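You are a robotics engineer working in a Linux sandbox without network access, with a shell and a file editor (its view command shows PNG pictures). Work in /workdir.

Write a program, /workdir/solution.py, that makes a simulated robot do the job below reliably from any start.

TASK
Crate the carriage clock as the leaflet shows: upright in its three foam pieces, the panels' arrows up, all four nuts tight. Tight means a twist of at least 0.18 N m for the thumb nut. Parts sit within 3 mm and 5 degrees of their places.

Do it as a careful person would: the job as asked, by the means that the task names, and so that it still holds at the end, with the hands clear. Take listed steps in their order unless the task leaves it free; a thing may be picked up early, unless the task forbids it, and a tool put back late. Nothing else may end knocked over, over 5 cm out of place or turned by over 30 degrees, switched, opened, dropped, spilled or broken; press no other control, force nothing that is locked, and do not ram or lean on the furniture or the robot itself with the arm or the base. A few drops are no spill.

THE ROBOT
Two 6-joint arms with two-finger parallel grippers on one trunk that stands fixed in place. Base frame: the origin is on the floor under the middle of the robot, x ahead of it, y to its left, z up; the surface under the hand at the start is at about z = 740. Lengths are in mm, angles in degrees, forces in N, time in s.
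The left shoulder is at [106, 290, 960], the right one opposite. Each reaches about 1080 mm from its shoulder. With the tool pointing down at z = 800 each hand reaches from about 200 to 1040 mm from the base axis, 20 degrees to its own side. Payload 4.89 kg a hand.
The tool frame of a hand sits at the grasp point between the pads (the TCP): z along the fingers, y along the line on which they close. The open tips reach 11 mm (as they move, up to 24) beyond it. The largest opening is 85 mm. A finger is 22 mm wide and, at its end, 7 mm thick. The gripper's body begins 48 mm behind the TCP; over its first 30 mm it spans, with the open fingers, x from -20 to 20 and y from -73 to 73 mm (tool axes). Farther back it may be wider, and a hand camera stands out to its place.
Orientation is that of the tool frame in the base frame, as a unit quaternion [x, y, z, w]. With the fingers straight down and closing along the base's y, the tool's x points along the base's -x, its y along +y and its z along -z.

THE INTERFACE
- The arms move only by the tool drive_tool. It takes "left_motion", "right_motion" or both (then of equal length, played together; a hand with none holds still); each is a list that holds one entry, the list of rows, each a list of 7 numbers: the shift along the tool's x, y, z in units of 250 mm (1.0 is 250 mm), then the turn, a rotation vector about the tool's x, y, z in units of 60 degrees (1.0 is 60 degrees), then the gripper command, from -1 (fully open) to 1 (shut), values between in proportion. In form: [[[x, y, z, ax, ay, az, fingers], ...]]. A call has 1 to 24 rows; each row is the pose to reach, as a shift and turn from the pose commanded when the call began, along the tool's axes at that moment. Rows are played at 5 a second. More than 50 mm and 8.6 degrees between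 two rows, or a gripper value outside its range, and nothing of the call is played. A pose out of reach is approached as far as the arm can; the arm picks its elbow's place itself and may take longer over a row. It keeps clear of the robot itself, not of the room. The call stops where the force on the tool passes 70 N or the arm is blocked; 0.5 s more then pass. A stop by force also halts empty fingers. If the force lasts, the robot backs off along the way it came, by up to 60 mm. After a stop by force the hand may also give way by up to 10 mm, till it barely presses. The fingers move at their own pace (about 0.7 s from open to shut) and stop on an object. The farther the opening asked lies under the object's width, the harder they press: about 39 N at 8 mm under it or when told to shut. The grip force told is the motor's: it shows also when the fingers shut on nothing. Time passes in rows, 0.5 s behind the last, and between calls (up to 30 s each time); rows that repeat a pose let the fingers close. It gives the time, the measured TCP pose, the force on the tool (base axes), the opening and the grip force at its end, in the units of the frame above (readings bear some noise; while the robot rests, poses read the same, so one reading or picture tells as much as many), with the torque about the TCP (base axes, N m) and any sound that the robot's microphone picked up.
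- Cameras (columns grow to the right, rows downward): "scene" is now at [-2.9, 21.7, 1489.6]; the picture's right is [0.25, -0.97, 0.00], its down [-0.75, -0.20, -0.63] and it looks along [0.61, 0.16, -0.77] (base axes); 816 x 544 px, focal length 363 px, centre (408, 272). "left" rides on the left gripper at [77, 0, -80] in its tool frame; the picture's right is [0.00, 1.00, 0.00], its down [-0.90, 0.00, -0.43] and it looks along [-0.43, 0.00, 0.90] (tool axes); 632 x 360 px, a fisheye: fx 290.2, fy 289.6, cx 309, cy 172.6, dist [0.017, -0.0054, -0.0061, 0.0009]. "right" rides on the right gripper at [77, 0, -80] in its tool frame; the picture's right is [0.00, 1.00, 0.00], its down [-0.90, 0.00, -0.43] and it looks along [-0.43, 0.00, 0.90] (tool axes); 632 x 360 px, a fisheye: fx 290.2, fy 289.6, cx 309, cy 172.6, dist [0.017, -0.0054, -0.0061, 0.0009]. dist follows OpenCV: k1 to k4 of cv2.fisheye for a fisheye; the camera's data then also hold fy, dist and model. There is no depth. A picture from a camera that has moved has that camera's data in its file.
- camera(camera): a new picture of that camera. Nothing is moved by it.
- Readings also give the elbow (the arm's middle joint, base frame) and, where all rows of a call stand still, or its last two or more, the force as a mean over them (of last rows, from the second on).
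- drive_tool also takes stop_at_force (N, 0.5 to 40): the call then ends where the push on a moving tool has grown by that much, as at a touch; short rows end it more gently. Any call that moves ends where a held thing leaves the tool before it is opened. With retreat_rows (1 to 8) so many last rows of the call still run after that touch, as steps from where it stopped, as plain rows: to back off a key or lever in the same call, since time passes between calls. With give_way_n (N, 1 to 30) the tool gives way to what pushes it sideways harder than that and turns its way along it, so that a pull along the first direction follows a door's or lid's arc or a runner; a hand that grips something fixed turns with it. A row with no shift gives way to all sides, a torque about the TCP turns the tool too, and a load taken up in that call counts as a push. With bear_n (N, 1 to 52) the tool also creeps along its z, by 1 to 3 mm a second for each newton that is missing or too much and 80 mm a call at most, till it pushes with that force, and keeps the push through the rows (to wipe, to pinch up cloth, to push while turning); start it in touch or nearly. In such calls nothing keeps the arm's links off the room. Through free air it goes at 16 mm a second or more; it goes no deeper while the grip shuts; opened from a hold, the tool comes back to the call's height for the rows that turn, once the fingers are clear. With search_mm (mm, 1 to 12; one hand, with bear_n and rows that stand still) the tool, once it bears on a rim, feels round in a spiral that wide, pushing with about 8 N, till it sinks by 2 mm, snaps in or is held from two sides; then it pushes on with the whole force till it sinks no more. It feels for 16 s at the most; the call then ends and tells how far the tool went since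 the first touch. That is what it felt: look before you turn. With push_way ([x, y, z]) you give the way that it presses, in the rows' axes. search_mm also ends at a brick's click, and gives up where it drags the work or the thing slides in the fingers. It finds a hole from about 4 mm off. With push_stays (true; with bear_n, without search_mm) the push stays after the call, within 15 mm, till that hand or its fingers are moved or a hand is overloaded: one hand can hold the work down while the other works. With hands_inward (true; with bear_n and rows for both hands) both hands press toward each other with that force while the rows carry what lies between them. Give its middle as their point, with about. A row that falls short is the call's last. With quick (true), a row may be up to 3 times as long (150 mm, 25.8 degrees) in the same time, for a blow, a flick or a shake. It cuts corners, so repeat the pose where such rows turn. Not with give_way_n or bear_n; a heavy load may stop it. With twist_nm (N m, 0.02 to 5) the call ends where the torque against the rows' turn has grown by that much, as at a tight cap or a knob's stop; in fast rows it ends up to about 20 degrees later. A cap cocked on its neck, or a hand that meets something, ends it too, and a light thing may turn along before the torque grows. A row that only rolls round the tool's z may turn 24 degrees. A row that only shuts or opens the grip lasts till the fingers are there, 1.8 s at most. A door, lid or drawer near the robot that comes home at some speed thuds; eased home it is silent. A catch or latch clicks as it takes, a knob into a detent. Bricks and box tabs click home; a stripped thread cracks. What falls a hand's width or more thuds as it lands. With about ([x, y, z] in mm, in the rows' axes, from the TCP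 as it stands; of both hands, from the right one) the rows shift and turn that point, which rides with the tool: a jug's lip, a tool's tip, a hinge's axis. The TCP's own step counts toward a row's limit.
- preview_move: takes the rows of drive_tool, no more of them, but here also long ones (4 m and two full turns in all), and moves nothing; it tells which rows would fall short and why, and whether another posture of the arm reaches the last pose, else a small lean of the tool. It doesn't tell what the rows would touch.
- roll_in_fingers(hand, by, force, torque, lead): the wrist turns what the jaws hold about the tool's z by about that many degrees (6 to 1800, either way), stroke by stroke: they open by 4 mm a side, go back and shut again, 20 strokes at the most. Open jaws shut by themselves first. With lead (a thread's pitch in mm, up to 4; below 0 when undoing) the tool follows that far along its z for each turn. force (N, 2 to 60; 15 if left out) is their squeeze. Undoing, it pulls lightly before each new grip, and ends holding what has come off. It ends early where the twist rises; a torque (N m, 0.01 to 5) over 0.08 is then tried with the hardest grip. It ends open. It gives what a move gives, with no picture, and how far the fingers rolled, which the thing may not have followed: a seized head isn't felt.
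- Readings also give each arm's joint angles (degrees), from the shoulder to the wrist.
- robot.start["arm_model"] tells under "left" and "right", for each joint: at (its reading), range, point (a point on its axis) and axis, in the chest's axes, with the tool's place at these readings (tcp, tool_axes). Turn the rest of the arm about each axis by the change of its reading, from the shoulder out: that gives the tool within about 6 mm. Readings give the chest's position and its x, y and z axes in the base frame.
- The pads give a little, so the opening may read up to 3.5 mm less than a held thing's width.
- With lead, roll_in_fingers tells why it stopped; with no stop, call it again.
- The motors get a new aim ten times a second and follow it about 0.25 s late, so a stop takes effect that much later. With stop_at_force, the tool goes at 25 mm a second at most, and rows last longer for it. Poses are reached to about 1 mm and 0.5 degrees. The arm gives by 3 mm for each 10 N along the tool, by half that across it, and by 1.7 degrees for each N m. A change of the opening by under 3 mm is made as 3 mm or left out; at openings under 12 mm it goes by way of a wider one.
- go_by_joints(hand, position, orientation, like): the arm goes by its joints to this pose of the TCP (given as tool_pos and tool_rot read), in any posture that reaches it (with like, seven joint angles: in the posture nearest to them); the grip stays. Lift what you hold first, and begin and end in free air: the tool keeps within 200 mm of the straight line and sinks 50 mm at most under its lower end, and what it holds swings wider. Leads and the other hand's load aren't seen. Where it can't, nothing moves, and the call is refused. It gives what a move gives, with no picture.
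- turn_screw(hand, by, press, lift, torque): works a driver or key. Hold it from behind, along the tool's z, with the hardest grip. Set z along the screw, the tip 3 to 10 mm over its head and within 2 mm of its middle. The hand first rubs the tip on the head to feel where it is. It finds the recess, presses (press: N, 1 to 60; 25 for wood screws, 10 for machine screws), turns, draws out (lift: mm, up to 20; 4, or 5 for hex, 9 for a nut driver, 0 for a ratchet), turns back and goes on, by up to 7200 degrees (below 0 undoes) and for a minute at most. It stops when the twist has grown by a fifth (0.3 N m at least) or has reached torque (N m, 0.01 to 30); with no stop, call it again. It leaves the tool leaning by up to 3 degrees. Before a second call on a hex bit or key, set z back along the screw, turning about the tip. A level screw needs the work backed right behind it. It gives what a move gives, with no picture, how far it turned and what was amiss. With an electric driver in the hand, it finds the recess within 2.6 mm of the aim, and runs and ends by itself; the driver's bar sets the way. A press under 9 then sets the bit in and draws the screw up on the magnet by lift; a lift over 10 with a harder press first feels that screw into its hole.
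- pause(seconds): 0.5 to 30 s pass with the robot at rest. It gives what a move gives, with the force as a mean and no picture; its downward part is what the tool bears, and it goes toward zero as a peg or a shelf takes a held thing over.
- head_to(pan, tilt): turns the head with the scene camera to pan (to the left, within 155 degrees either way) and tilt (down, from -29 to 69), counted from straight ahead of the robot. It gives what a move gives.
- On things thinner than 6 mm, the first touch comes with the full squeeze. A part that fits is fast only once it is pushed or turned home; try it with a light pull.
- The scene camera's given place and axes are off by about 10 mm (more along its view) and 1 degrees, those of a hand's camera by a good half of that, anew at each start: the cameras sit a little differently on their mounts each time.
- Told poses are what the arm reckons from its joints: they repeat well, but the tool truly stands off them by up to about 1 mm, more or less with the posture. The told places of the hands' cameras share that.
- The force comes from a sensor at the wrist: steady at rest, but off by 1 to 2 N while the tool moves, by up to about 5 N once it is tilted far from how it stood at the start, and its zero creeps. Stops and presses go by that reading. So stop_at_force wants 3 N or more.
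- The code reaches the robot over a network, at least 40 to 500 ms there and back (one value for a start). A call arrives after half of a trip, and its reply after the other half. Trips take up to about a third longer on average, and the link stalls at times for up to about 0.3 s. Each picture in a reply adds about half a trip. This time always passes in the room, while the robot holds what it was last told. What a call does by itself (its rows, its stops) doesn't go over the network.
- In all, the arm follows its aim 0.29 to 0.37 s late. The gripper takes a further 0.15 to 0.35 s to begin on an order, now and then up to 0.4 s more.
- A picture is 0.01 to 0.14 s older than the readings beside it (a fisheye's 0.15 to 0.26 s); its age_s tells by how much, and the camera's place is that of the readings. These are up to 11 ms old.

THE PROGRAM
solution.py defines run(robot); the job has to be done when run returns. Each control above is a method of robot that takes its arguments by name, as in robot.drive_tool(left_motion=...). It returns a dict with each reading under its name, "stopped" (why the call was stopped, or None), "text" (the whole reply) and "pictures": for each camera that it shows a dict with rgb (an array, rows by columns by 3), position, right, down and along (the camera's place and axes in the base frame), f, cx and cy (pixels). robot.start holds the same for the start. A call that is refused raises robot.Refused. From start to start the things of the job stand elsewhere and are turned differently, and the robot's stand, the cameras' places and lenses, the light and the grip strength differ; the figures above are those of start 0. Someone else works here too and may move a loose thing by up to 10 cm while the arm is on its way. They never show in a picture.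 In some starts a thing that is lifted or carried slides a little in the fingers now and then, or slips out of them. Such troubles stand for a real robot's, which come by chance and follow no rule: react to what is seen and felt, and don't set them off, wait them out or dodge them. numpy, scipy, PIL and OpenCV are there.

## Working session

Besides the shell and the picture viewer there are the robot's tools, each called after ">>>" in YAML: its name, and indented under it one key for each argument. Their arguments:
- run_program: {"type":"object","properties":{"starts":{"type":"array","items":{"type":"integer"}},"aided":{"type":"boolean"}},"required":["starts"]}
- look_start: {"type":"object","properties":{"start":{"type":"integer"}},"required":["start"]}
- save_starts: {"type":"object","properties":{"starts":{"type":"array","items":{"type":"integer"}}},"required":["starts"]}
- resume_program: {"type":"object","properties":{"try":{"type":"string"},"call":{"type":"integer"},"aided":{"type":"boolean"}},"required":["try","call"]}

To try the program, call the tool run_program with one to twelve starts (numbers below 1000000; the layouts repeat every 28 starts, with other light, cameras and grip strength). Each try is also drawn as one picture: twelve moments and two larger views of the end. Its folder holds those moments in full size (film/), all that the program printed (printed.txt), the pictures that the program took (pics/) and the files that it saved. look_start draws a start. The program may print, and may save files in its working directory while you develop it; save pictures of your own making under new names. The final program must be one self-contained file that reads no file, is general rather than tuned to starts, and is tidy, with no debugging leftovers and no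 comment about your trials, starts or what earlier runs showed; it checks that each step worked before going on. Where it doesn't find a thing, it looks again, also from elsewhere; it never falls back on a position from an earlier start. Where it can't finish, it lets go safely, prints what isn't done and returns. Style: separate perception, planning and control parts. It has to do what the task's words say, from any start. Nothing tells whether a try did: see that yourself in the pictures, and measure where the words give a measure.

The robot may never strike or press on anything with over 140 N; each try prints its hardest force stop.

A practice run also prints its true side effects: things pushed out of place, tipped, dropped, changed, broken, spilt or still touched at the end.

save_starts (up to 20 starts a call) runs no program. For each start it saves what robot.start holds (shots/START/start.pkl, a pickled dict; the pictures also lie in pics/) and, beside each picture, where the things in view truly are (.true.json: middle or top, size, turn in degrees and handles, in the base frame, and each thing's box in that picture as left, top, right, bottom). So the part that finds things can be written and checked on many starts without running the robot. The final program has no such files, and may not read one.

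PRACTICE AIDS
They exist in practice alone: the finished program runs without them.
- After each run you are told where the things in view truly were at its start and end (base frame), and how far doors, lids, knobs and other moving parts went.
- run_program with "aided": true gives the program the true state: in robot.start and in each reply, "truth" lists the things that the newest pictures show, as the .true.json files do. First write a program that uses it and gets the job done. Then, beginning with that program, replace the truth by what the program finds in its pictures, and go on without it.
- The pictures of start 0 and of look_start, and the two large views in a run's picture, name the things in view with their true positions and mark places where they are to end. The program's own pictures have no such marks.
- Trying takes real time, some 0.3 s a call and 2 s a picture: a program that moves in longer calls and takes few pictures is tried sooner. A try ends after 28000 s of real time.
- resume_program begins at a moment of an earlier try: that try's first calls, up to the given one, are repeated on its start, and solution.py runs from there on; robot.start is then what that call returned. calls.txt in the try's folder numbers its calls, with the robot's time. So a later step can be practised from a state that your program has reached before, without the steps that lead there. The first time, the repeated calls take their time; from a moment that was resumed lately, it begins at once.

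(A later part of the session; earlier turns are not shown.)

```bash
cd /workdir && cat src/c_camera.py src/e_scene.py
```

```text
from b_shapes import *


# ======================================================================
# Perception: hand cameras and the fitting of shapes to their pictures
# ======================================================================

NOMINAL_MOUNT = pose((77.0, 0.0, -80.0), rot_z(90) @ rot_x(-25.55))

# Ranges of log red/green and log blue/green, both counted from the bench mat's, and of log brightness.
COLOURS = {
    "mat": ((-0.06, 0.06), (-0.06, 0.06), (4.2, 6.0)),
    "plywood": ((0.05, 0.55), (-0.65, -0.13), (3.0, 6.0)),
    "pine": ((0.20, 0.75), (-0.95, -0.33), (2.9, 6.0)),
    "mahogany": ((0.22, 0.65), (-0.52, -0.06), (3.4, 5.3)),
    "brass": ((-0.02, 0.60), (-1.70, -0.45), (3.0, 6.0)),
    "pink": ((0.16, 0.55), (0.00, 0.26), (4.3, 6.0)),
    "white": ((-0.01, 0.22), (-0.10, 0.12), (4.3, 6.0)),
    "paper": ((-0.05, 0.30), (-0.30, 0.12), (4.2, 6.0)),
    "black": ((-0.10, 0.20), (-0.08, 0.20), (2.4, 4.5)),
    "red": ((0.70, 3.00), (-0.40, 0.35), (2.8, 6.0)),
}


class Lens:
    """Projection of a pinhole or fisheye camera, from the data of one of its pictures."""

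    def __init__(self, picture):
        self.focal = np.array([picture["f"], picture.get("fy", picture["f"])], float)
        self.middle = np.array([picture["cx"], picture["cy"]], float)
        self.fisheye = picture.get("model") == "fisheye"
        self.dist = np.resize(np.append(picture.get("dist", []), np.zeros(4)), 4)
        self.size = np.array(picture["rgb"].shape[1::-1])

    def _radius(self, angle):
        if not self.fisheye:
            return np.tan(np.minimum(angle, 1.5))
        k, t = self.dist.tolist(), angle * angle
        return angle * (1 + t * (k[0] + t * (k[1] + t * (k[2] + t * k[3]))))

    def project(self, local):
        r = np.hypot(local[..., 0], local[..., 1]) + 1e-6
        scale = self._radius(np.minimum(np.arctan2(r, local[..., 2]), 1.5)) / r
        return local[..., :2] * scale[..., None] * self.focal.astype(local.dtype) + self.middle.astype(local.dtype)

    def rays(self, pixels):
        d = (np.asarray(pixels, float) - self.middle) / self.focal
        r = np.linalg.norm(d, axis=-1, keepdims=True) + 1e-9
        angles = np.linspace(0, 1.45, 400)
        angle = np.interp(r, self._radius(angles), angles)
        return np.concatenate([d / r * np.sin(angle), np.cos(angle)], -1)

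    def covers(self, pixels, margin=4):
        inside = ((pixels > margin) & (pixels < self.size - 1 - margin)).all(-1)
        return inside & (np.linalg.norm((pixels - self.middle) / self.focal, axis=-1) < 1.04)


class Mount:
    """Where a camera truly sits on its hand, and the tint in which it shows the bench mat."""

    def __init__(self):
        self.T = NOMINAL_MOUNT.copy()
        self.tint = np.zeros(3)


class View:
    """One picture of a hand camera, with the pose and opening of that hand."""

    def __init__(self, picture, mount, tool, opening):
        self.rgb = np.ascontiguousarray(picture["rgb"][..., :3], np.uint8)
        self.lens = Lens(picture)
        self.mount = mount
        self.opening = opening
        self._masks = {}
        left, _, right = np.linalg.svd(np.column_stack([picture[k] for k in ("right", "down", "along")]))
        self.tool = pose(tool[:3, 3], left @ right @ NOMINAL_MOUNT[:3, :3].T)

    @property
    def camera(self):
        return self.tool @ self.mount.T

    @cached_property
    def finger_boxes(self):
        boxes = hand_shape(round(self.opening)).boxes
        return boxes[boxes[:, 1, 2] > -80]

    @cached_property
    def tints(self):
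        logs = np.log(cv2.GaussianBlur(self.rgb, (3, 3), 0).astype(np.float32) + 12)
        return np.dstack([logs[..., 0] - logs[..., 1], logs[..., 2] - logs[..., 1], logs.mean(2)])

    def mask(self, colour):
        if colour not in self._masks:
            low, high = np.transpose(COLOURS[colour]) + self.mount.tint
            self._masks[colour] = cv2.inRange(self.tints, low, high) > 0
        return self._masks[colour]

    @cached_property
    def edge_maps(self):
        """For eight directions: how near each pixel is to a colour edge of that direction (0 to 255)."""
        smooth = cv2.GaussianBlur(np.sqrt(self.rgb.astype(np.float32) + 20) * 24, (0, 0), 1.0)
        dx, dy = cv2.Sobel(smooth, cv2.CV_32F, 1, 0), cv2.Sobel(smooth, cv2.CV_32F, 0, 1)
        xx, yy, xy = (dx * dx).sum(2), (dy * dy).sum(2), (dx * dy).sum(2)
        across, strength = 0.5 * np.arctan2(2 * xy, xx - yy), np.sqrt(np.hypot(xx - yy, 2 * xy))
        edges = cv2.Canny(*[(strength * f(across)).astype(np.int16) for f in (np.cos, np.sin)], 25, 50, L2gradient=True)
        maps = []
        for k in range(8):
            along = (edges > 0) & (np.abs(wrap(np.degrees(across) + 90 - 22.5 * k, 180)) < 20)
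            distance = cv2.distanceTransform((~along).astype(np.uint8), cv2.DIST_L2, 3)
            maps.append((255 / (1 + (distance / 2.0) ** 2)).astype(np.uint8))
        return np.array(maps)

    @cached_property
    def clear(self):
        """Mask of the pixels that are neither outside the lens's circle nor covered by the fingers."""
        width, height = self.lens.size
        pixels = grid_points(np.arange(0, height, 4) + 1.5, np.arange(0, width, 4) + 1.5)[:, ::-1]
        eye = self.mount.T[:3, 3]
        far = eye + 250 * self.lens.rays(pixels) @ self.mount.T[:3, :3].T
        free = self.lens.covers(pixels, 2) & ~rays_blocked(far, eye, grown(self.finger_boxes, 1.0))
        return np.kron(free.reshape(-(-height // 4), -1), np.ones((4, 4), bool))[:height, :width]

    def project(self, points):
        camera = self.camera.astype(points.dtype)
        return self.lens.project((points - camera[:3, 3]) @ camera[:3, :3])

    def cells(self, pixels):
        """Row and column indices of pixel positions; those beyond the picture fall on its rim."""
        return tuple(np.clip(np.rint(pixels[..., k]).astype(int), 0, self.lens.size[k] - 1) for k in (1, 0))

    def edge_nearness(self, pixels, along):
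        direction = np.rint(np.arctan2(along[..., 1], along[..., 0]) * (8 / np.pi)).astype(int) % 8
        return self.edge_maps[(direction, *self.cells(pixels))] / np.float32(255)

    def hits_plane(self, pixels, z):
        camera = self.camera
        rays = self.lens.rays(pixels) @ camera[:3, :3].T
        return camera[:3, 3] + rays * ((z - camera[2, 3]) / np.minimum(rays[..., 2:], -1e-3))


def sample(image, pixels):
    """Bilinear look-up of an image at an array of pixel positions."""
    flat = np.asarray(pixels, np.float32).reshape(-1, 2)
    padded = np.resize(flat, (max(1, -(-len(flat) // 1024)), 1024, 2))
    values = cv2.remap(image, padded, None, cv2.INTER_LINEAR, borderMode=cv2.BORDER_REPLICATE)
    return values.reshape(-1, *image.shape[2:])[:len(flat)].reshape(*pixels.shape[:-1], *image.shape[2:])


def rays_blocked(starts, eye, boxes, skip=1.5):
    """Which of the lines from the starts to the eye pass through any of the boxes."""
    way = (eye - starts).astype(np.float32)
    length = np.linalg.norm(way, axis=1, keepdims=True)
    slope = length / np.where(np.abs(way) < 1e-4, 1e-4, way)
    starts, boxes = starts.astype(np.float32), boxes.astype(np.float32)
    near, far = np.float32(skip), length
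    for k in range(3):
        a = (boxes[:, 0, k] - starts[:, k, None]) * slope[:, k, None]
        b = (boxes[:, 1, k] - starts[:, k, None]) * slope[:, k, None]
        near, far = np.maximum(near, np.minimum(a, b)), np.minimum(far, np.maximum(a, b))
    return (near < far).any(1)


def hidden(points, view, bodies, fingers=None):
    """Which points the view cannot see for the bodies and, if a margin is given for them, its own fingers."""
    eye = view.camera[:3, 3]
    blocked = np.zeros(len(points), bool)
    if not len(points):
        return blocked
    middle = points.mean(0)
    way, reach = middle - eye, np.linalg.norm(points - middle, axis=1).max()
    screens = [] if fingers is None else [(view.tool, grown(view.finger_boxes, fingers))]
    for body in bodies:
        T = body.pose_in(view)
        offset = apply(T, body.shape.centre) - eye
        along = np.clip(offset @ way / (way @ way), 0, 1)
        if np.linalg.norm(offset - along * way) < body.shape.radius + reach * along + 5:
            screens.append((T, body.shape.screens))
    for T, boxes in screens:
        back = inv(T)
        blocked |= rays_blocked(apply(back, points), apply(back, eye), boxes)
    return blocked


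def visible_edges(body, view, others, spacing=2.5):
    """Edge points of a body that a view shows well: indices, places, pixels and pixel normals."""
    shape, T, eye = body.shape, body.pose_in(view), view.camera[:3, 3]
    sight = apply(inv(T), eye) - shape.points
    distance = np.linalg.norm(sight, axis=1)
    sight /= distance[:, None]
    scale = view.lens.focal[0] / distance
    facing = np.einsum("nij,nj->ni", shape.normals, sight)
    thin = (facing.min(1) > 0) & ((facing * shape.face_widths).min(1) * scale < 3.0)
    across = np.cross(shape.tangents, sight)
    usable = ((facing.max(1) > 0.03) | (shape.bulge != 0)) & ~thin & (np.linalg.norm(across, axis=1) > 0.25)
    index = np.flatnonzero(usable)
    index = index[::max(1, int(spacing / (3.0 * scale.mean())))]
    local = shape.points[index] + shape.bulge[index, None] * unit(across[index])
    points = apply(T, local)
    pixels = view.project(points)
    keep = view.lens.covers(pixels)
    probes = apply(T, local + 0.4 * shape.normals[index].sum(1))[keep]
    screens = [body] + [other for other in others if other is not body]
    keep[keep] = ~hidden(probes, view, screens, {"fingers": None, "panel": 1.0 - 1.3 * body.on_hand}.get(body.kind, 1.0))
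    index, points, pixels = index[keep], points[keep], pixels[keep]
    along = unit(view.project(points + 0.5 * shape.tangents[index] @ T[:3, :3].T) - pixels)
    return index, points, pixels, along[:, ::-1] * (-1, 1)


def find_steps(view, pixels, normals, reach):
    """The three best colour steps across each edge point: offsets (pixels) and strengths."""
    offsets = np.arange(-reach - 2, reach + 2.1, 0.5)
    lines = pixels[:, None] + offsets[:, None] * normals[:, None]
    along = (normals[:, ::-1] * (-1, 1))[:, None]
    strips = [sample(view.rgb, lines + t * along).astype(np.float32) for t in (-1.3, 0.0, 1.3)]
    profile = (strips[0] + strips[1] + strips[2]) / 3
    slope = np.linalg.norm(ndimage.gaussian_filter1d(profile, 1.3, axis=1, order=1), axis=2) * 2
    sideways = np.linalg.norm(ndimage.gaussian_filter1d(strips[2] - strips[0], 1.3, axis=1), axis=2) / 2.6
    before, middle, after = slope[:, 2:-4], slope[:, 3:-3], slope[:, 4:-2]
    strength = (middle - 1.2 * sideways[:, 3:-3]) / np.sqrt((profile[:, 3:-3].mean(2) + 25) / 150)
    strength = np.where((middle > before) & (middle >= after), np.maximum(strength, 0), 0)
    fine = offsets[3:-3] + 0.25 * (after - before) / np.maximum(2 * middle - before - after, 1e-3)
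    best = np.argsort(-strength * np.exp(-0.5 * (offsets[3:-3] / (reach + 1)) ** 2), axis=1)[:, :3]
    return np.take_along_axis(fine, best, 1), np.take_along_axis(strength, best, 1)


def step_weight(strength):
    return strength ** 2 / (strength ** 2 + 6.0 ** 2)


@dataclass
class EdgeMatch:
    """Colour steps found near the edges of one body in one view."""
    body: Body
    view: View
    index: np.ndarray
    points: np.ndarray
    gradient: np.ndarray     # pixels across the edge for each mm that its point moves
    offsets: np.ndarray
    strengths: np.ndarray

    def agreement(self, tolerance=1.0):
        return (step_weight(self.strengths) * np.exp(-0.5 * (self.offsets / tolerance) ** 2)).max(1)


def match_edges(body, view, others, reach):
    index, points, pixels, normals = visible_edges(body, view, others)
    if len(index) < 3:
        return None
    moved = view.project(points[:, None] + 0.1 * np.eye(3))
    gradient = np.einsum("nkj,nj->nk", moved - pixels[:, None], normals) / 0.1
    return EdgeMatch(body, view, index, points, gradient, *find_steps(view, pixels, normals, reach))


def twist_pose(twist):
    return pose(twist[:3], spin(twist[3:]))


def twist_between(A, B):
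    D = inv(A) @ B
    return np.concatenate([D[:3, 3], rotvec_of(D)])


def twist_rows(T, points, gradient):
    """How pixel offsets change with a small shift (mm) and turn (degrees) of the frame T."""
    local = gradient @ T[:3, :3]
    return np.hstack([local, np.radians(np.cross(apply(inv(T), points), local))])


# How far a pose is expected to lie from its first guess: x, y, z (mm), then turns (degrees).
RESTING = (30, 30, 0.5, 0.05, 0.05, 20)
FREE = (20, 20, 20, 20, 20, 20)
MOUNT_SPREAD = (5, 5, 5, 1, 1, 1)
ARM_SPREAD = (0.25, 0.25, 0.25, 0.03, 0.03, 0.03)


def fit(free, views, others=(), fixed=(), reaches=(8, 5, 3, 2), arm_spread=None):
    """Move bodies and mounts until the bodies' edges lie on colour steps in the views.

    free maps each body or mount to its expected spread (or covariance). Fixed bodies are matched but stay;
    the others only hide things. With arm_spread each view's pose may give a little, too.
    Sets each body's support: the share of its visible edges that the pictures confirm.
    """
    free = dict(free)
    bodies = [b for b in free if isinstance(b, Body)] + list(fixed)
    screens = bodies + [b for b in others if b not in bodies]
    if arm_spread is not None:
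        free.update({view: arm_spread for view in views})
    name = {item: "tool" if isinstance(item, View) else "T" for item in free}
    guess = {item: getattr(item, name[item]).copy() for item in free}
    column = {item: 6 * k for k, item in enumerate(free)}
    stiffness = block_diag(*[np.linalg.inv(np.diag(np.square(s, dtype=float)) if np.ndim(s) == 1 else s)
                             for s in free.values()])

    def matches_at(reach):
        pairs = [(b, v) for v in views for b in bodies if b.only_in in (None, v)]
        return [m for m in (match_edges(b, v, screens, reach) for b, v in pairs) if m]

    for reach in reaches:
        terms = []
        for m in matches_at(reach):
            frames = [(m.body, m.body.pose_in(m.view), 1), (m.view.mount, m.view.camera, -1)]
            if not m.body.on_hand:
                frames.append((m.view, m.view.tool, -1))
            if m.body.sits_on:
                frames.append((m.body.sits_on, m.body.sits_on.T, 1))
            frames = [f for f in frames if f[0] in free]
            if frames:
                terms.append((m, np.concatenate([column[item] + np.arange(6) for item, _, _ in frames]),
                              np.hstack([sign * twist_rows(T, m.points, m.gradient) for _, T, sign in frames])))
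        away = np.concatenate([twist_between(guess[item], getattr(item, name[item])) for item in free])
        step = np.zeros(len(away))
        for scale in np.geomspace(0.7 * reach, max(0.6, 0.2 * reach), 4):
            H, b = stiffness.copy(), -stiffness @ away
            for m, columns, J in terms:
                misfit = (m.offsets - (J @ step[columns])[:, None]) / scale
                weights = step_weight(m.strengths) * np.exp(-0.5 * misfit ** 2)
                pick = np.arange(len(J)), weights.argmax(1)
                weighted = J.T * weights[pick]
                H[np.ix_(columns, columns)] += weighted @ J
                b[columns] += weighted @ m.offsets[pick]
            step = np.linalg.solve(H, b)
        for item, k in column.items():
            setattr(item, name[item], getattr(item, name[item]) @ twist_pose(step[k:k + 6]))

    matches = matches_at(2)
    for body in bodies:
        votes = np.concatenate([m.agreement() for m in matches if m.body is body] + [np.zeros(5)])
        body.support = float(votes.mean())
    return matches


def edge_votes(shape, candidates, view, count=48, mask=None):
    """For a stack of poses: summed edge nearness of the edge points that face a view, and their number."""
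    pick = shape.samples[:count]
    local = (inv(view.camera) @ candidates).astype(np.float32)
    turn = local[:, :3, :3].transpose(0, 2, 1)
    points = shape.points[pick].astype(np.float32) @ turn + local[:, None, :3, 3]
    facing = np.zeros(points.shape[:2], bool)
    for side in range(2):
        facing |= np.einsum("npk,npk->np", shape.normals[pick, side].astype(np.float32) @ turn, points) < 0
    pixels = view.lens.project(points)
    along = view.lens.project(points + shape.tangents[pick].astype(np.float32) @ turn) - pixels
    seen = facing & (view.clear if mask is None else mask)[view.cells(pixels)]
    return (view.edge_nearness(pixels, along) * seen).sum(1), seen.sum(1)


def colour_share(points, views, colour):
    """For each set of points in a stack: how often the views show them in a colour, of the times they can."""
    hits, seen = 0, 1e-3
    for view in views:
        cells = view.cells(view.project(points.astype(np.float32)))
        hits = hits + (view.mask(colour)[cells] & view.clear[cells]).sum(-1)
        seen = seen + view.clear[cells].sum(-1)
    return hits / seen


def calibrate_tint(views):
    """The commonest light tint under the cameras is the bench mat's."""
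    tints = []
    for view in views:
        spots = grid_points(np.arange(480, 680, 8.0), view.camera[1, 3] + np.arange(-250, 250, 8.0), [TABLE_Z])
        cells = view.cells(view.project(spots))
        tints.append(view.tints[cells][view.clear[cells]])
    tints = np.vstack(tints)
    levels = np.arange(-0.3, 0.2, 0.01)
    counts = ndimage.gaussian_filter(np.histogram2d(*tints[tints[:, 2] > 4.4, :2].T, levels)[0], 2)
    views[0].mount.tint[:2] = levels[list(np.unravel_index(counts.argmax(), counts.shape))] + 0.005


def calibrate_on_fingers(views):
    """Set the mount of one hand's camera so that the finger pads fall on their pictures."""
    mount = views[0].mount
    pads = [Body("fingers", pose(), True, pad_shape(view.opening), only_in=view) for view in views]
    shifts = grid_points(np.arange(-12, 12.1, 1.5), np.arange(-12, 12.1, 1.5), np.arange(-18, 18.1, 2))
    shifts = shifts @ mount.T[:3, :3].T
    votes = sum(edge_votes(pad.shape, view.tool @ poses(-shifts, np.eye(3)), view, 80, np.ones_like(view.clear))[0]
                for pad, view in zip(pads, views))
    mount.T = shifted(mount.T, shifts[votes.argmax()])
    fit({mount: MOUNT_SPREAD}, views, fixed=pads, reaches=(6, 4, 3, 2))
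    for view in views:
        del view.clear
    return pads
from d_finding import *


# ======================================================================
# Perception: what is known about the bench
# ======================================================================

BENCH_GRID = (np.arange(300.0, 800, 10), np.arange(-500.0, 700, 10))
LARGE_KINDS = ("base", "cradle", "collar", "pad", "clock", "top", "bar")
SEEN, GONE = 0.40, 0.27     # merits of a body that a close view confirms, and rules out
SOME_COLOUR = 0.35          # the share of its colour that a known body still shows in shade or glare
SEATED = (0.8, 0.8, 0.02, 0.02, 0.02, 1.5)      # the play of a part in the crate
LYING = (2, 2, 2, 2, 2, 2)

# How a held part may lie otherwise than thought, in the tool's axes.
FIRM = (0.3, 0.1, 0.01, 0.01, 0.01, 0.01)
SLID = (2, 0.3, 3, 0.4, 0.6, 0.5)
TIPPED = (2, 0.3, 3, 0.4, 3, 0.5)
FLOATING = (2, 1, 2, 1.5, 1.5, 1)


def in_tool_axes(body, spread):
    """The covariance of a held body's pose."""
    back = inv(body.T)
    carry = block_diag(back[:3, :3], back[:3, :3])
    carry[:3, 3:] = np.radians(np.cross(back[:3, 3], back[:3, :3].T).T)
    return carry @ np.diag(np.square(spread)) @ carry.T


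class Scene:
    """The bodies on the bench and in the crate, clutter that is none of them, and where the bench is bare."""

    def __init__(self):
        self.bodies = []
        self.clutter = np.zeros((0, 3))
        self.bare = np.zeros([len(axis) for axis in BENCH_GRID], bool)

    @property
    def base(self):
        return next((body for body in self.bodies if body.kind == "base"), None)

    def loose(self, kind):
        return [body for body in self.bodies if body.kind == kind and not body.sits_on]

    def packed(self, *kinds):
        return [body for body in self.bodies if body.sits_on and (body.kind in kinds or not kinds)]

    def lacking(self, kind):
        return LOOKS[kind].count - sum(body.kind == kind for body in self.bodies)

    def without(self, *bodies):
        return [body for body in self.bodies if body not in bodies]

    def begin(self, views_by_hand):
        """Calibrate the hands' cameras on a first survey, and find what it shows."""
        pads, views = [], sum(views_by_hand, [])
        for own in views_by_hand:
            pads += calibrate_on_fingers(own)
            calibrate_tint(own)
        finder = Finder(views)
        finder.add_missing(self.bodies, LARGE_KINDS, SURE)
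        free = {**{view.mount: MOUNT_SPREAD for view in views}, **{body: RESTING for body in self.bodies}}
        fit(free, views, fixed=pads, arm_spread=ARM_SPREAD, reaches=(4, 3, 2))
        self._find(finder)
        self._map(finder)

    def search(self, views, wanted=None):
        """Bring the loose things up to date with new views; a wanted kind is sought lying anyhow, too."""
        finder = Finder(views)
        for body in [body for body in self.bodies if body.kind != "base" and not body.sits_on]:
            near = best_views(body, views, 4)
            if sum(shown_share(body, view, self.bodies) > 0.4 for view in near) >= 3:
                if finder.settle(body, self.bodies, SOME_COLOUR) < SEEN - LOOKS[body.kind].doubt:
                    self.bodies.remove(body)
        self._find(finder)
        if wanted:
            finder.add_missing(self.bodies, [wanted], LIKELY, anyhow=True)
        self.clutter = self._unexplained(self.clutter)

    def _find(self, finder):
        had_base = self.base
        for least in (SURE, LIKELY):
            finder.add_missing(self.bodies, LOOKS, least)
        if self.base and not had_base or not self.packed():
            self._face_robot()

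    def _face_robot(self):
        """The base looks the same from four sides: its front is the side that faces the robot."""
        if self.base:
            off = -90 - yaw_of(self.base.T)
            self.base.T = self.base.T @ pose(rot=rot_z(off - wrap(off, 90)))

    def _unexplained(self, points):
        return points[inside_share(points[:, None], self.bodies, 9.0) == 0]

    def _map(self, finder):
        lengths = np.linalg.norm(finder.lines[:, 1] - finder.lines[:, 0], axis=1)
        points = np.concatenate([np.linspace(*line, int(length / 6) + 2) for line, length in zip(finder.lines, lengths)]
                                + [np.zeros((0, 3))])
        points = self._unexplained(points[points[:, 2] > TABLE_Z + 15])
        self.clutter = points[cKDTree(points).query_ball_point(points, 15, return_length=True) > 9]
        spots = grid_points(*BENCH_GRID, [TABLE_Z])
        hits, seen = np.zeros(len(spots)), np.zeros(len(spots))
        for view in finder.views:
            cells = view.cells(view.project(spots))
            shown = view.clear[cells] & (np.linalg.norm(spots[:, :2] - view.camera[:2, 3], axis=1) < 280)
            shown[shown] = ~hidden(spots[shown], view, self.bodies)
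            hits, seen = hits + (view.mask("mat")[cells] & shown), seen + shown
        covered = inside_share(spots[:, None], self.bodies, 10.0) > 0
        self.bare = ndimage.binary_closing(((hits > 0.6 * seen) | covered).reshape(self.bare.shape))

    def bare_spots(self, radius):
        """Points of the bench that have nothing but the job's things within a radius."""
        room = ndimage.distance_transform_edt(self.bare, sampling=10.0)
        return grid_points(*BENCH_GRID, [TABLE_Z])[room.ravel() > radius]

    def track(self, part, views):
        """Refit a part to close views, if they show it there or nearby; tells its merit."""
        level, kept = set_down(part.kind, part.T[None])
        kept = kept[0] and not part.sits_on and part.T[2, 2] > 0
        spread = np.minimum(LOOKS[part.kind].spread if kept else LYING, 3)
        start, tried = part.T, []
        for width in (0, 1, 4):
            part.T = level[0] if kept and part.kind != "panel" else start
            if width:
                climb(part, views, np.where(spread < 2, spread, spread * width), (1.0, 0.5, 0.25, 0.12), 500)
            fit({part: spread}, views, self.bodies, reaches=(6, 4, 3, 2))
            tried.append((merit(part, views, self.bodies, SOME_COLOUR) - LOOKS[part.kind].doubt * bool(width), part.T))
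            if tried[-1][0] > 0.73 - LOOKS[part.kind].doubt:
                break
        worth, found = max(tried, key=lambda t: t[0])
        part.T = found if worth > SEEN else start
        note("  track", part.kind, [round(t[0], 2) for t in tried], twist_between(start, found))  # dev
        return worth

    def track_load(self, load, view, floating):
        """Refit a held part, which keeps its place unless the view shows that it slid; tells its merit."""
        start, doubt, tried = load.T, LOOKS[load.kind].doubt, []
        slips = grid_points((0, -5, 5, -10, 10), (0, -5, 5, 10), (0, -6, 6, -12, 12, -20, 20))
        pivot = pose((0, 0, tip_reach(view.opening) - 10))
        stack = pivot @ poses(slips[:, [0, 0, 1]] * (1, 0, 1), spin(slips[:, 2:] * (0, 1, 0))) @ inv(pivot) @ start
        votes = edge_votes(load.shape, view.tool @ stack, view, 400)[0]
        guesses = [(start, FIRM, 0), (start, SLID, doubt / 2), (shifted(start, -5 * view.tool[2, :3]), SLID, doubt),
                   (start, TIPPED, doubt + 0.04)] + [(T, TIPPED, doubt + 0.06) for T in stack[np.argsort(-votes)[:4]]]
        for load.T, spread, handicap in guesses:
            fit({load: in_tool_axes(load, FLOATING if floating else spread)}, [view], self.bodies,
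                reaches=(10, 6, 3, 2) if handicap else (5, 3, 2))
            tried.append((merit(load, [view], self.bodies, SOME_COLOUR) - handicap, load.T))
            if len(tried) == 4 and max(worth for worth, _ in tried) > 0.75 - 2 * doubt:
                break
        worth, found = max(tried, key=lambda t: t[0])
        load.T = found if worth > GONE else start
        note("  load", load.kind, np.round([t[0] for t in tried], 2), twist_between(pose(), found @ inv(start)))  # dev
        return worth

    def seat(self, part, slot, views):
        """Count a part as packed if the views show it in its slot, else as loose where it seems to be."""
        part.T, part.sits_on = slot.T, self.base
        self.track_crate(views)
        seated, worth, doubt = part.T, merit(part, views, self.bodies, SOME_COLOUR), LOOKS[part.kind].doubt
        elsewhere = self.track(part, views) > worth + doubt + 0.04 and gap(seated, part.T)[0] > 2.5
        off = np.abs(twist_between(slot.T, seated))
        note("  seated", slot.kind, round(worth, 2), elsewhere, twist_between(slot.T, seated))  # dev
        if worth > SEEN - doubt and not elsewhere:
            part.T = seated
            if off[:2].max() < slot.play[0] and off[5] < slot.play[1]:
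                return True
        part.T, part.sits_on = part.world, None
        return False

    def track_crate(self, views, load=None):
        """Refit the base and what is packed on it; tells whether the views show them there or nearby."""
        base, packed = self.base, self.packed()
        crate, others = [base] + packed, self.bodies + ([load] if load else [])
        base.T = flat_pose(*base.T[:2, 3], TABLE_Z, yaw_of(base.T))
        start, tried = [body.T for body in crate], []
        for width in (0, 1, 4):
            for body, T in zip(crate, start):
                body.T = T
            if width:
                climb(base, views, np.multiply((4, 4, 0, 0, 0, 2), width), (1.0, 0.5, 0.25, 0.12), 400,
                      self.packed("post", "top", "bar"))
            free = {base: (2, 2, 0.5, 0.08, 0.08, 1), **{part: SEATED for part in packed}}
            matches = fit(free, views, others, reaches=(5, 3, 2))
            votes = np.concatenate([match.agreement() for match in matches] + [np.zeros(10)])
            tried.append((votes.mean() - 0.02 * width, [body.T for body in crate]))
            if tried[0][0] > 0.58:
                break
        worth, found = max(tried, key=lambda t: t[0])
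        for body, T in zip(crate, found if worth > SEEN else start):
            body.T = T
        note("  crate", [round(t[0], 2) for t in tried], len(votes), twist_between(start[0], found[0]))  # dev
        return worth > SEEN

    def find_crate(self, views):
        """Look for a crate that has been moved far; tells whether it was found."""
        base = self.base
        for found in Finder(views).find("base", 1, self.without(base, *self.packed()), LIKELY - 0.1):
            off = yaw_of(base.T) - yaw_of(found.T)
            base.T = found.T @ pose(rot=rot_z(off - wrap(off, 90)))
            return True
        return False

    def room_for(self, slot):
        """Where in its slot's frame a part fits best: a panel has to meet the grooves of its two posts."""
        posts = self.packed("post")
        if slot.kind != "panel" or len(posts) < 4:
            return pose()
        grooves = np.vstack([apply(inv(slot.T) @ post.T, [(11, 0, 0), (0, 11, 0)]) for post in posts])
        left, right = sorted(grooves[np.argsort(np.abs(grooves[:, 1]))[:2]], key=lambda groove: groove[0])
        return flat_pose(*(left + right)[:2] / 2, 0, math.degrees(math.atan2(*(right - left)[1::-1])))
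```

```bash
cd /workdir && cat src/f_reach.py src/g_grasps.py src/h_planner.py
```

```text
from e_scene import *


# ======================================================================
# Planning: what the arms can reach
# ======================================================================

WRIST_BACK, WRIST_RADIUS = 242.0, 60.0


class Chain:
    """The kinematics of one arm, in the base frame."""

    MARGINS = np.array([5.0, 5.0, 14.0, 5.0, 5.0, 6.0])

    def __init__(self, model, chest):
        self.moving = [k for k, (low, high) in enumerate(model["range"]) if low < high]
        self.zero = np.array(model["at"])[self.moving]
        self.low, self.high = np.array(model["range"])[self.moving].T
        self.points = apply(chest, model["point"])[self.moving]
        self.axes = unit(np.array(model["axis"])[self.moving] @ chest[:3, :3].T)
        self.tool = chest @ pose(model["tcp"], np.transpose(model["tool_axes"]))
        self.yaw_signs = np.sign([self.axes[0, 2], -self.axes[5] @ self.tool[:3, 2]])
        self.shoulder = self.points[0]
        self.home = np.array([450.0, self.shoulder[1] / 2, 1000.0])

    def stretch(self, tool):
        """A rough cost of how far out and across the arm has to reach; infinite where it surely can't."""
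        distance = np.linalg.norm(tool[:3, 3] - WRIST_BACK * tool[:3, 2] - self.shoulder)
        across = max(0.0, -tool[1, 3] * np.sign(self.shoulder[1]))
        return math.inf if distance > 950 else (distance / 800) ** 4 + (across / 150) ** 2

    def wrist_points(self, joints):
        """Points along the middle of the wrist's links."""
        tool, points, _ = self.forward(joints)
        points[5] = backed(tool, WRIST_BACK)[:3, 3]
        return points_along(np.stack([points[2:5], points[3:6]], 1), 6).reshape(-1, 3)[3:]

    def forward(self, joints):
        """The tool's pose, and a point and the direction of each joint's axis."""
        turns = spin(self.axes * (joints - self.zero)[:, None])
        T, points, axes = np.eye(4), [], []
        for point, axis, turn in zip(self.points, self.axes, turns):
            points.append(apply(T, point))
            axes.append(T[:3, :3] @ axis)
            T = T @ pose(point - turn @ point, turn)
        return T @ self.tool, np.array(points), np.array(axes)

    def solve(self, target):
        """Joint angles for a tool pose, in the posture of the start; None where it is out of reach."""
        if math.isinf(self.stretch(target)):
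            return None
        joints = self.zero.copy()
        joints[5] += self.yaw_signs[1] * wrap(heading_of(target) - heading_of(self.tool))
        for _ in range(25):
            T, points, axes = self.forward(joints)
            error = np.concatenate([target[:3, 3] - T[:3, 3], 4 * rotvec_of(target[:3, :3] @ T[:3, :3].T)])
            if np.abs(error).max() < 1.0:
                joints[5] = wrap(joints[5])
                inside = (joints > self.low + self.MARGINS) & (joints < self.high - self.MARGINS)
                return joints if inside.all() else None
            J = np.vstack([np.radians(np.cross(axes, T[:3, 3] - points)).T, 4 * axes.T])
            step = np.linalg.solve(J.T @ J + 0.02 * np.eye(6), J.T @ error)
            joints = joints + step * min(1.0, 25.0 / np.abs(step).max())
            joints[2] = max(joints[2], 8.0)
        return None

    def turn_between(self, start, goal):
        """The change of heading that takes the wrist from one pose to another without unwinding."""
        turn = wrap(heading_of(goal) - heading_of(start))
        a, b = self.solve(start), self.solve(goal)
        if a is None or b is None:
            return turn
        by_joints = self.yaw_signs @ (b - a)[[0, 5]]
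        return by_joints + wrap(turn - by_joints)


def leg(start, goal, turn, step):
    """Tool poses along a straight line, eased at both ends, with the heading changing by the given turn."""
    heading, lean, swing = heading_of(start), lean_of(start), lean_of(goal) - lean_of(start)
    way = goal[:3, 3] - start[:3, 3]
    rows = max(np.linalg.norm(way) / step, (abs(turn) + np.linalg.norm(swing)) / 7.5)
    speeds = np.ones(max(1, math.ceil(rows)))
    if rows > 0.3:
        speeds = np.concatenate([[0.4], speeds, [0.4, 0.1]])
    return [tool_pose(start[:3, 3] + share * way, heading + share * turn, lean + share * swing)
            for share in np.cumsum(speeds) / speeds.sum()]
from f_reach import *


# ======================================================================
# Planning: the leaflet's steps, and the ways to hold each part
# ======================================================================

@dataclass(eq=False)
class Slot:
    """A part's place in the base's frame, whose y points away from the robot."""
    kind: str
    T: np.ndarray
    entry: float                  # the height over its seat at which the part begins to slide in
    play: tuple = (3.0, 5.0)      # how far off and turned it may sit, so that the next parts still fit
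    bias: tuple = (0.0, 0.0)      # where to aim within its play

    @property
    def over_rods(self):
        """The height over its seat at which the part is level with the rods' ends."""
        return ROD_TOP_Z - self.T[2, 3] - SHAPES[self.kind].bounds[0, 2]


def leaflet():
    """The places in the leaflet's order; of like ones, those far from the robot come first."""
    corners = [(k, *ROD_XY[k]) for k in (3, 2, 0, 1)]
    sides = [(0, ROD_OFFSET, 0), (-ROD_OFFSET, 0, 90), (ROD_OFFSET, 0, 90), (0, -ROD_OFFSET, 0)]
    return [Slot("cradle", flat_pose(0, 0, DECK_Z), 10, (1.2, 0.9)),
            Slot("clock", flat_pose(0, 0, 38), 22),
            Slot("collar", flat_pose(0, 0, 60), 53, (1.4, 1.0)),
            *[Slot("post", flat_pose(x, y, 81, 90 * k), 146, bias=0.5 * np.sign((x, y))) for k, x, y in corners],
            *[Slot("panel", flat_pose(x, y, DECK_Z, yaw), 110) for x, y, yaw in sides],
            Slot("pad", flat_pose(0, 0, 114), 22),
            Slot("top", flat_pose(0, 0, 136), 36),
            *[Slot("bar", flat_pose(0, y, 142), 30) for y in (ROD_OFFSET, -ROD_OFFSET)],
            *[Slot("nut", flat_pose(x, y, 154), 18) for _, x, y in corners]]


@dataclass
class Hold:
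    """How a kind of part is taken. Foam is held from inside its holes, so that it keeps its shape."""
    width: float          # the opening while it is held
    openings: tuple       # on the way in and out
    top: float            # the height of the face that the fingers reach over
    depths: tuple         # and how far they do
    turns: tuple          # directions of the closing axis
    leans: tuple = (0, 15, 30)
    slides: tuple = (0,)  # along the part, from its middle
    shallow: tuple = (0,)  # of a leaning hand: toward its own side of the part
    inside: bool = False
    weight: float = 0.7


QUARTERS, HALVES, ANY_TURN = (0, 90, 180, 270), (0, 180), tuple(range(0, 360, 15))
HOLDS = {
    "cradle": Hold(41, (15,), 34, (17,), QUARTERS, inside=True),
    "collar": Hold(41, (24,), 54, (7,), QUARTERS, inside=True),
    "pad": Hold(77, (58,), 20, (10,), (90, 270), (0, 15), inside=True),
    "clock": Hold(48, (68, 58), 67, (30, 45), QUARTERS, (0, 15, 30, 45), shallow=(0, 10), weight=3.8),
    "post": Hold(30, (48, 38), 55, (19, 35, 50, 66), QUARTERS, (0, 10, 20, 30, 40, 50, 60, 75, 90),
                 shallow=(0, 7, 15)),
    "panel": Hold(6, (22, 14), 109, (19,), HALVES, (0, 10, 20, 30), (0, -20, 20)),
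    "top": Hold(18, (36,), 20, (12.5,), HALVES, weight=1.6),
    "bar": Hold(24, (42, 32), 12, (10,), HALVES, slides=(0, -25, 25)),
    "nut": Hold(27, (44, 35), NUT_HEIGHT, (10,), ANY_TURN, (0, 15, 30, 45), shallow=(0, 4)),
}


def symmetries(kind):
    """The turns that leave a part looking the same."""
    if kind == "post":
        return [pose(), END_OVER_END]
    turns = {"clock": (0,), "top": (0,), "cradle": QUARTERS, "collar": QUARTERS, "nut": ANY_TURN[::2]}
    return [pose(rot=rot_z(turn)) for turn in turns.get(kind, HALVES)]


def resting_poses(kind):
    """How a part can be left on the bench, each with a cost: upright, or on its side on the way to that."""
    shape = SHAPES[kind]
    turns = [(0, pose())] + [(0, END_OVER_END)] * (kind == "post")
    if kind in ("post", "clock", "nut"):
        turns += [(14, pose(rot=rot_y(90) @ rot_z(roll))) for roll in (ANY_TURN if kind == "nut" else QUARTERS)]
    turns = [(cost, T @ pose(-shape.centre)) for cost, T in turns]
    return [(cost, shifted(T, -UP * apply(T, shape.hull)[:, 2].min())) for cost, T in turns]


@dataclass(eq=False)
class Grasp:
    """The tool's pose in a part's frame."""
    T: np.ndarray
    lean: float
    cost: float
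    plain: bool       # over the part's middle and at the least depth, as fits into the crate


@lru_cache(maxsize=None)
def grasps(kind):
    """The hand may lean about its closing axis, so the pads always lie flat on the part."""
    hold, part, found = HOLDS[kind], Body(kind, pose()), []
    leans = sorted({sign * lean for lean in hold.leans for sign in (1, -1)})
    for lean, depth, slide, shallow in itertools.product(leans, hold.depths, hold.slides, hold.shallow):
        if shallow and abs(lean) < 30:
            continue
        pad_z = hold.top - depth + 10 * math.cos(math.radians(lean)) + 11 * abs(math.sin(math.radians(lean)))
        pads = tool_pose((slide + shallow * np.sign(lean), 0, pad_z), 0, (0, lean, 0))
        cost = abs(slide) / 15 + shallow / 6 + (lean / 35) ** 2 * (depth == hold.depths[0])
        for turn in hold.turns:
            T = flat_pose(0, 0, 0, turn) @ backed(pads, tip_reach(hold.width) - 10)
            if clearance(hand_shape(hold.openings[-1]), T, [part]) > (-2 if hold.inside else 2.5):
                found.append(Grasp(T, lean, cost, depth == hold.depths[0] and not shallow))
    if kind == "post":
        found += [replace(grasp, T=END_OVER_END @ grasp.T) for grasp in found]
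    return found
from g_grasps import *


# ======================================================================
# Planning: which hand takes which part, and along what route
# ======================================================================

HOVERS = (95.0, 42.0)       # how far behind a grasp the hand stops to look
HEADROOM = 15.0
MOST_LEAN = 62.0


class Skyline:
    """The height of the bodies over the bench, a little widened."""

    def __init__(self, bodies, widen=20):
        self.heights = np.full((130, 200), TABLE_Z)
        for body in bodies:
            corners, covered = body.corners, np.zeros(self.heights.shape, np.uint8)
            cv2.fillConvexPoly(covered, cv2.convexHull(np.int32(self._cells(corners)[::-1]).T.copy()), 1)
            self.heights = np.maximum(self.heights, covered * corners[:, 2].max())
        self.heights = ndimage.maximum_filter(self.heights, 2 * (widen // 10) + 1)

    def _cells(self, points):
        return tuple(np.clip(np.rint(points[..., k] / 10).astype(int) + first, 0, size - 1)
                     for k, first, size in ((0, 0, 130), (1, 100, 200)))

    def rise(self, points, floor=TABLE_Z):
        """By how much points have to rise to be over everything."""
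        return float((np.maximum(self.heights[self._cells(points)], floor) - points[..., 2]).max())


@dataclass(eq=False)
class Plan:
    """One hand takes a part and puts it into its slot, or, with no slot, upright on the bench."""
    side: str
    part: Body
    grasp: Grasp
    goal: np.ndarray = None     # the part's pose at the end, in the frame of the slot or the base frame
    slot: Slot = None
    opening_in: int = 0
    opening_out: int = 0

    @property
    def pick(self):
        return self.part.world @ self.grasp.T


def at_height(tool, z):
    return shifted(tool, UP * (z - tool[2, 3]))


def at_most(tool, x):
    return shifted(tool, (min(0.0, x - tool[0, 3]), 0, 0))


def strain(tool):
    """How awkward a tool pose is: best is straight down, with the camera on the robot's side."""
    lean = math.degrees(math.acos(np.clip(-tool[2, 2], -1, 1)))
    return math.inf if lean > MOST_LEAN else (lean / 25) ** 2 + (heading_of(tool) / 90) ** 2


def cheapest(options, judge, limit=math.inf):
    """Of (cost, option) pairs, the one whose cost is least once the judge has added to it."""
    best, chosen = limit, None
    for cost, option in sorted(options, key=lambda pair: pair[0]):
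        if cost >= best:
            break
        total = cost + judge(option)
        if total < best:
            best, chosen = total, option
    return best, chosen


class Planner:
    """Chooses grasps and routes for the scene as it is known."""

    def __init__(self, scene, chains):
        self.scene, self.chains = scene, chains
        self.failed_picks = []
        self._stations = {}

    @property
    def front(self):
        """Behind this x stand leaflets and other tall things: a hand goes there only straight ahead."""
        return self.scene.base.T[0, 3] if self.scene.base else 550.0

    def within_reach(self, side, tool):
        """A tool pose, drawn toward the arm's own side of the bench until the arm reaches it."""
        chain = self.chains[side]
        way = unit((chain.home - tool[:3, 3]) * (1, 1, 0))
        for distance in range(0, 500, 20):
            if chain.solve(shifted(tool, way * distance)) is not None:
                return shifted(tool, way * distance)
        return None

    @staticmethod
    def clear_height(skyline, tools, load, floor=TABLE_Z):
        """The height of the TCP at which the hand and its load pass over everything in some poses."""
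        points = hand_shape(60).points[::5]
        if load:
            points = np.vstack([points, apply(load.T, load.shape.points[::4]), apply(load.T, load.shape.hull)])
        return skyline.rise(place_all(np.array([at_height(tool, 0) for tool in tools]), points), floor) + HEADROOM

    def lifted(self, side, tool, load, skyline):
        """The pose over a tool pose from which the hand can come forward; None if it is out of reach."""
        way = leg(tool, at_most(tool, self.front), 0, 20)
        for floor in (TABLE_Z + 110, TABLE_Z):
            over = at_height(tool, max(tool[2, 3], self.clear_height(skyline, way, load, floor)))
            if self.chains[side].solve(over) is not None:
                return over
        return None

    def route(self, side, start, goal, load):
        """Waypoints from one tool pose to another: up, forward, across, back and down."""
        chain, skyline = self.chains[side], Skyline(self.scene.bodies)
        if np.linalg.norm((goal - start)[:2, 3]) < 12 and gap(start, goal)[1] < 6:
            return [at_height(goal if goal[2, 3] < start[2, 3] else start, max(start[2, 3], goal[2, 3])), goal]
        first, last = (self.lifted(side, tool, load, skyline) for tool in (start, goal))
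        first, last = start if first is None else first, goal if last is None else last
        for front in self.front - np.arange(0, 200, 25):
            a, b = at_most(first, front), at_most(last, front)
            z = self.clear_height(skyline, leg(a, b, chain.turn_between(a, b), 20), load, TABLE_Z + 110)
            a, b = at_height(a, max(z, a[2, 3])), at_height(b, max(z, b[2, 3]))
            if chain.solve(a) is not None and chain.solve(b) is not None:
                break
        points = [start]
        for point in (at_height(first, a[2, 3]) if first[0, 3] <= front else first, a, b, last, goal):
            if max(gap(points[-1], point)) > 0.5:
                points.append(point)
        return points[1:] or [goal]

    def station(self, side, part, grasp, tools):
        """What it costs to have the hand at a grasp and on the way there, and the opening to have."""
        key = side, part, np.round(tools[0], 2).tobytes()
        if key not in self._stations:
            others, load = self.scene.without(part), Body(part.kind, inv(grasp.T), True)
            cost, opening = self.cramp(tools, HOLDS[part.kind], others)
            if math.isfinite(cost):
                cost += self.stretch(side, tools, load, others)
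            if math.isfinite(cost):
                cost += self.snag(tools[0], HOLDS[part.kind], others)
            self._stations[key] = cost, opening
        return self._stations[key]

    @staticmethod
    def cramp(tools, hold, others):
        """The cost of too little room for the open hand, and the opening at which it is least."""
        best = (math.inf, 0)
        for opening in hold.openings:
            hand = hand_shape(opening)
            room = clearance(hand, tools[0], others, 6.0 if hold.inside else min(6.0, (opening - hold.width) / 2))
            if room > -2 and apply(tools[0], hand.hull)[:, 2].min() > TABLE_Z + 0.5:
                room = min(clearance(hand, tool, others, room) for tool in tools[1:])
                best = min(best, (0.1 * (6 - room) ** 2 + 8 * max(0.0, 1 - room), opening), key=lambda b: b[0])
            if room >= 4:
                break
        return best

    @staticmethod
    def snag(tool, hold, others):
        """The cost of what the shut fingers may catch on, at a grasp and straight over it."""
        room = 3.0
        for height in (0, 12, 28, 50, 80):
            room = clearance(hand_shape(hold.width), shifted(tool, UP * height), others, room)
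            if room < -0.5:
                return math.inf
        return (3 - room) ** 2

    def burden(self, part):
        """The cost of what lies on a part."""
        room = min(clearance(part.shape, shifted(part.world, UP * height), self.scene.without(part), -1.0)
                   for height in (10, 25, 50))
        return 3 * (-1 - room)

    def stretch(self, side, tools, load, others):
        """Infinite where the arm can't get to a grasp and away with the load; else the cost of clutter there."""
        chain = self.chains[side]
        joints = chain.solve(tools[0])
        if joints is None or chain.solve(tools[-2]) is None or self.lifted(side, tools[0], load, Skyline(others)) is None:
            return math.inf
        wrist = chain.wrist_points(joints)
        if Skyline(others, 50).rise(wrist) > -WRIST_RADIUS:
            return math.inf
        clutter = self.scene.clutter[np.linalg.norm(self.scene.clutter - tools[0][:3, 3], axis=1) < 400]
        near_hand = box_distance(apply(inv(tools[0]), clutter), hand_shape(40).solids) < 12
        near_wrist = cKDTree(wrist).query(clutter)[0] < WRIST_RADIUS + 10
        return min((near_hand | near_wrist).sum() / 25, 6.0)

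    def judge_pick(self, plan):
        tools = [backed(plan.pick, distance) for distance in (0, 15, 28, *HOVERS[::-1])]
        cost, plan.opening_in = self.station(plan.side, plan.part, plan.grasp, tools + [shifted(tools[-1], UP * 45)])
        alike = [np.abs(tools[0] - pick)[:3] < (0.3, 0.3, 0.3, 10) for pick in self.failed_picks]
        return cost + 6 * sum(test.all() for test in alike)

    def judge_place(self, plan):
        place = (self.scene.base.T @ plan.slot.T if plan.slot else pose()) @ plan.goal @ plan.grasp.T
        tools = [shifted(place, UP * height) for height in (0, 15, 40, 60)]
        cost, plan.opening_out = self.station(plan.side, plan.part, plan.grasp, tools)
        return cost

    def awkward(self, side, tool):
        return strain(tool) + self.chains[side].stretch(tool)

    def picks(self, parts, busy):
        """Every way to take one of some parts in which the hand doesn't lean too far, with a first cost."""
        self._stations = {}
        burdens = {part: self.burden(part) for part in parts}
        for side, part in itertools.product(self.chains, parts):
            for grasp in grasps(part.kind):
                cost = grasp.cost + self.awkward(side, part.world @ grasp.T) + 0.7 * (side != busy)
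                cost += burdens[part] - min(burdens.values())
                if math.isfinite(cost):
                    yield cost, Plan(side, part, grasp)

    def straight_in(self, parts, slot, busy):
        """The best way to take one of some parts and put it into a slot, and its cost."""
        options, target = [], self.scene.base.T @ slot.T
        for cost, plan in self.picks(parts, busy):
            if abs(plan.grasp.lean) <= (0 if slot.kind == "nut" else 30) and plan.grasp.plain:
                for turn in symmetries(slot.kind):
                    more = abs(plan.grasp.lean) / 4 + 1.5 * self.awkward(plan.side, target @ turn @ plan.grasp.T)
                    options.append((cost + more, replace(plan, goal=turn, slot=slot)))

        def judge(plan):
            cost = self.judge_pick(plan)
            return cost + self.judge_place(plan) if math.isfinite(cost) else cost

        return cheapest(options, judge)

    def free_spots(self, part, count=14):
        """Places for a part on the bench, with room round them and in easy reach of both arms, with their costs."""
        radius = np.linalg.norm(part.shape.bounds[1, :2])
        spots = self.scene.bare_spots(radius + 18)
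        room = np.min([box_distance(apply(inv(body.world), spots), body.shape.bounds[None])
                       for body in self.scene.without(part)], 0) - radius
        costs = np.linalg.norm((spots[:, :2] - (540, 0)) / (150, 250), axis=1) + 100 / np.clip(room, 1, 70)
        costs[(room < 10) | (spots[:, 0] > self.front + 40)] = np.inf
        chosen = []
        for k in np.argsort(costs)[:np.isfinite(costs).sum()]:
            if len(chosen) < count and all(np.linalg.norm(spots[k] - spots[j]) > 35 for j in chosen):
                chosen.append(k)
        return [(costs[k], spots[k]) for k in chosen]

    def put_down(self, plan, spots):
        """The best place to stand a part that is taken as planned, and its cost."""
        options = []
        for extra, rest in resting_poses(plan.part.kind):
            if math.isfinite(strain(rest @ plan.grasp.T)):
                for (cost, spot), yaw in itertools.product(spots, range(0, 360, 30)):
                    goal = flat_pose(*spot, yaw) @ rest
                    cost += extra + self.awkward(plan.side, goal @ plan.grasp.T)
                    options.append((cost, replace(plan, goal=goal, slot=None)))

        def judge(option):
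            others = self.scene.without(plan.part)
            return self.judge_place(option) if clearance(plan.part.shape, option.goal, others) > 10 else math.inf

        return cheapest(options, judge)

    def by_way_of_bench(self, parts, busy):
        """The best way to stand one of some parts on the bench, to be taken anew, and its cost."""
        whole, spots = {}, {part: self.free_spots(part) for part in parts}
        parts = [part for part in parts if spots[part]]

        def least_to_come(plan):
            return (plan.grasp.lean / 25) ** 2 + spots[plan.part][0][0]

        def judge(plan):
            cost = self.judge_pick(plan)
            if math.isfinite(cost):
                more, whole[plan] = self.put_down(plan, spots[plan.part])
                cost += more - least_to_come(plan)
            return cost

        cost, plan = cheapest([(cost + least_to_come(plan), plan) for cost, plan in self.picks(parts, busy)], judge)
        return cost, whole.get(plan)

    def next_move(self, parts, slot, busy):
        """A plan that brings one of some parts into a slot, or nearer to it; None if there is none."""
        cost, plan = self.straight_in([part for part in parts if abs(part.world[2, 2]) > 0.96], slot, busy)
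        if cost > 20 and slot.kind != "panel":
            other_cost, other = self.by_way_of_bench(parts, busy)
            if other_cost + 10 < cost:
                cost, plan = other_cost, other
        self.cost = cost  # dev
        return plan

    def in_the_way(self):
        """The loose parts that lie in or on the base."""
        inside = Body("room", self.scene.base.T, shape=Shape([block(166, 166, DECK_Z - 4, ROD_TOP_Z)]))
        return [part for part in self.scene.bodies if part.kind in HOLDS and not part.sits_on
                and clearance(part.shape, part.T, [inside]) < 3]
```

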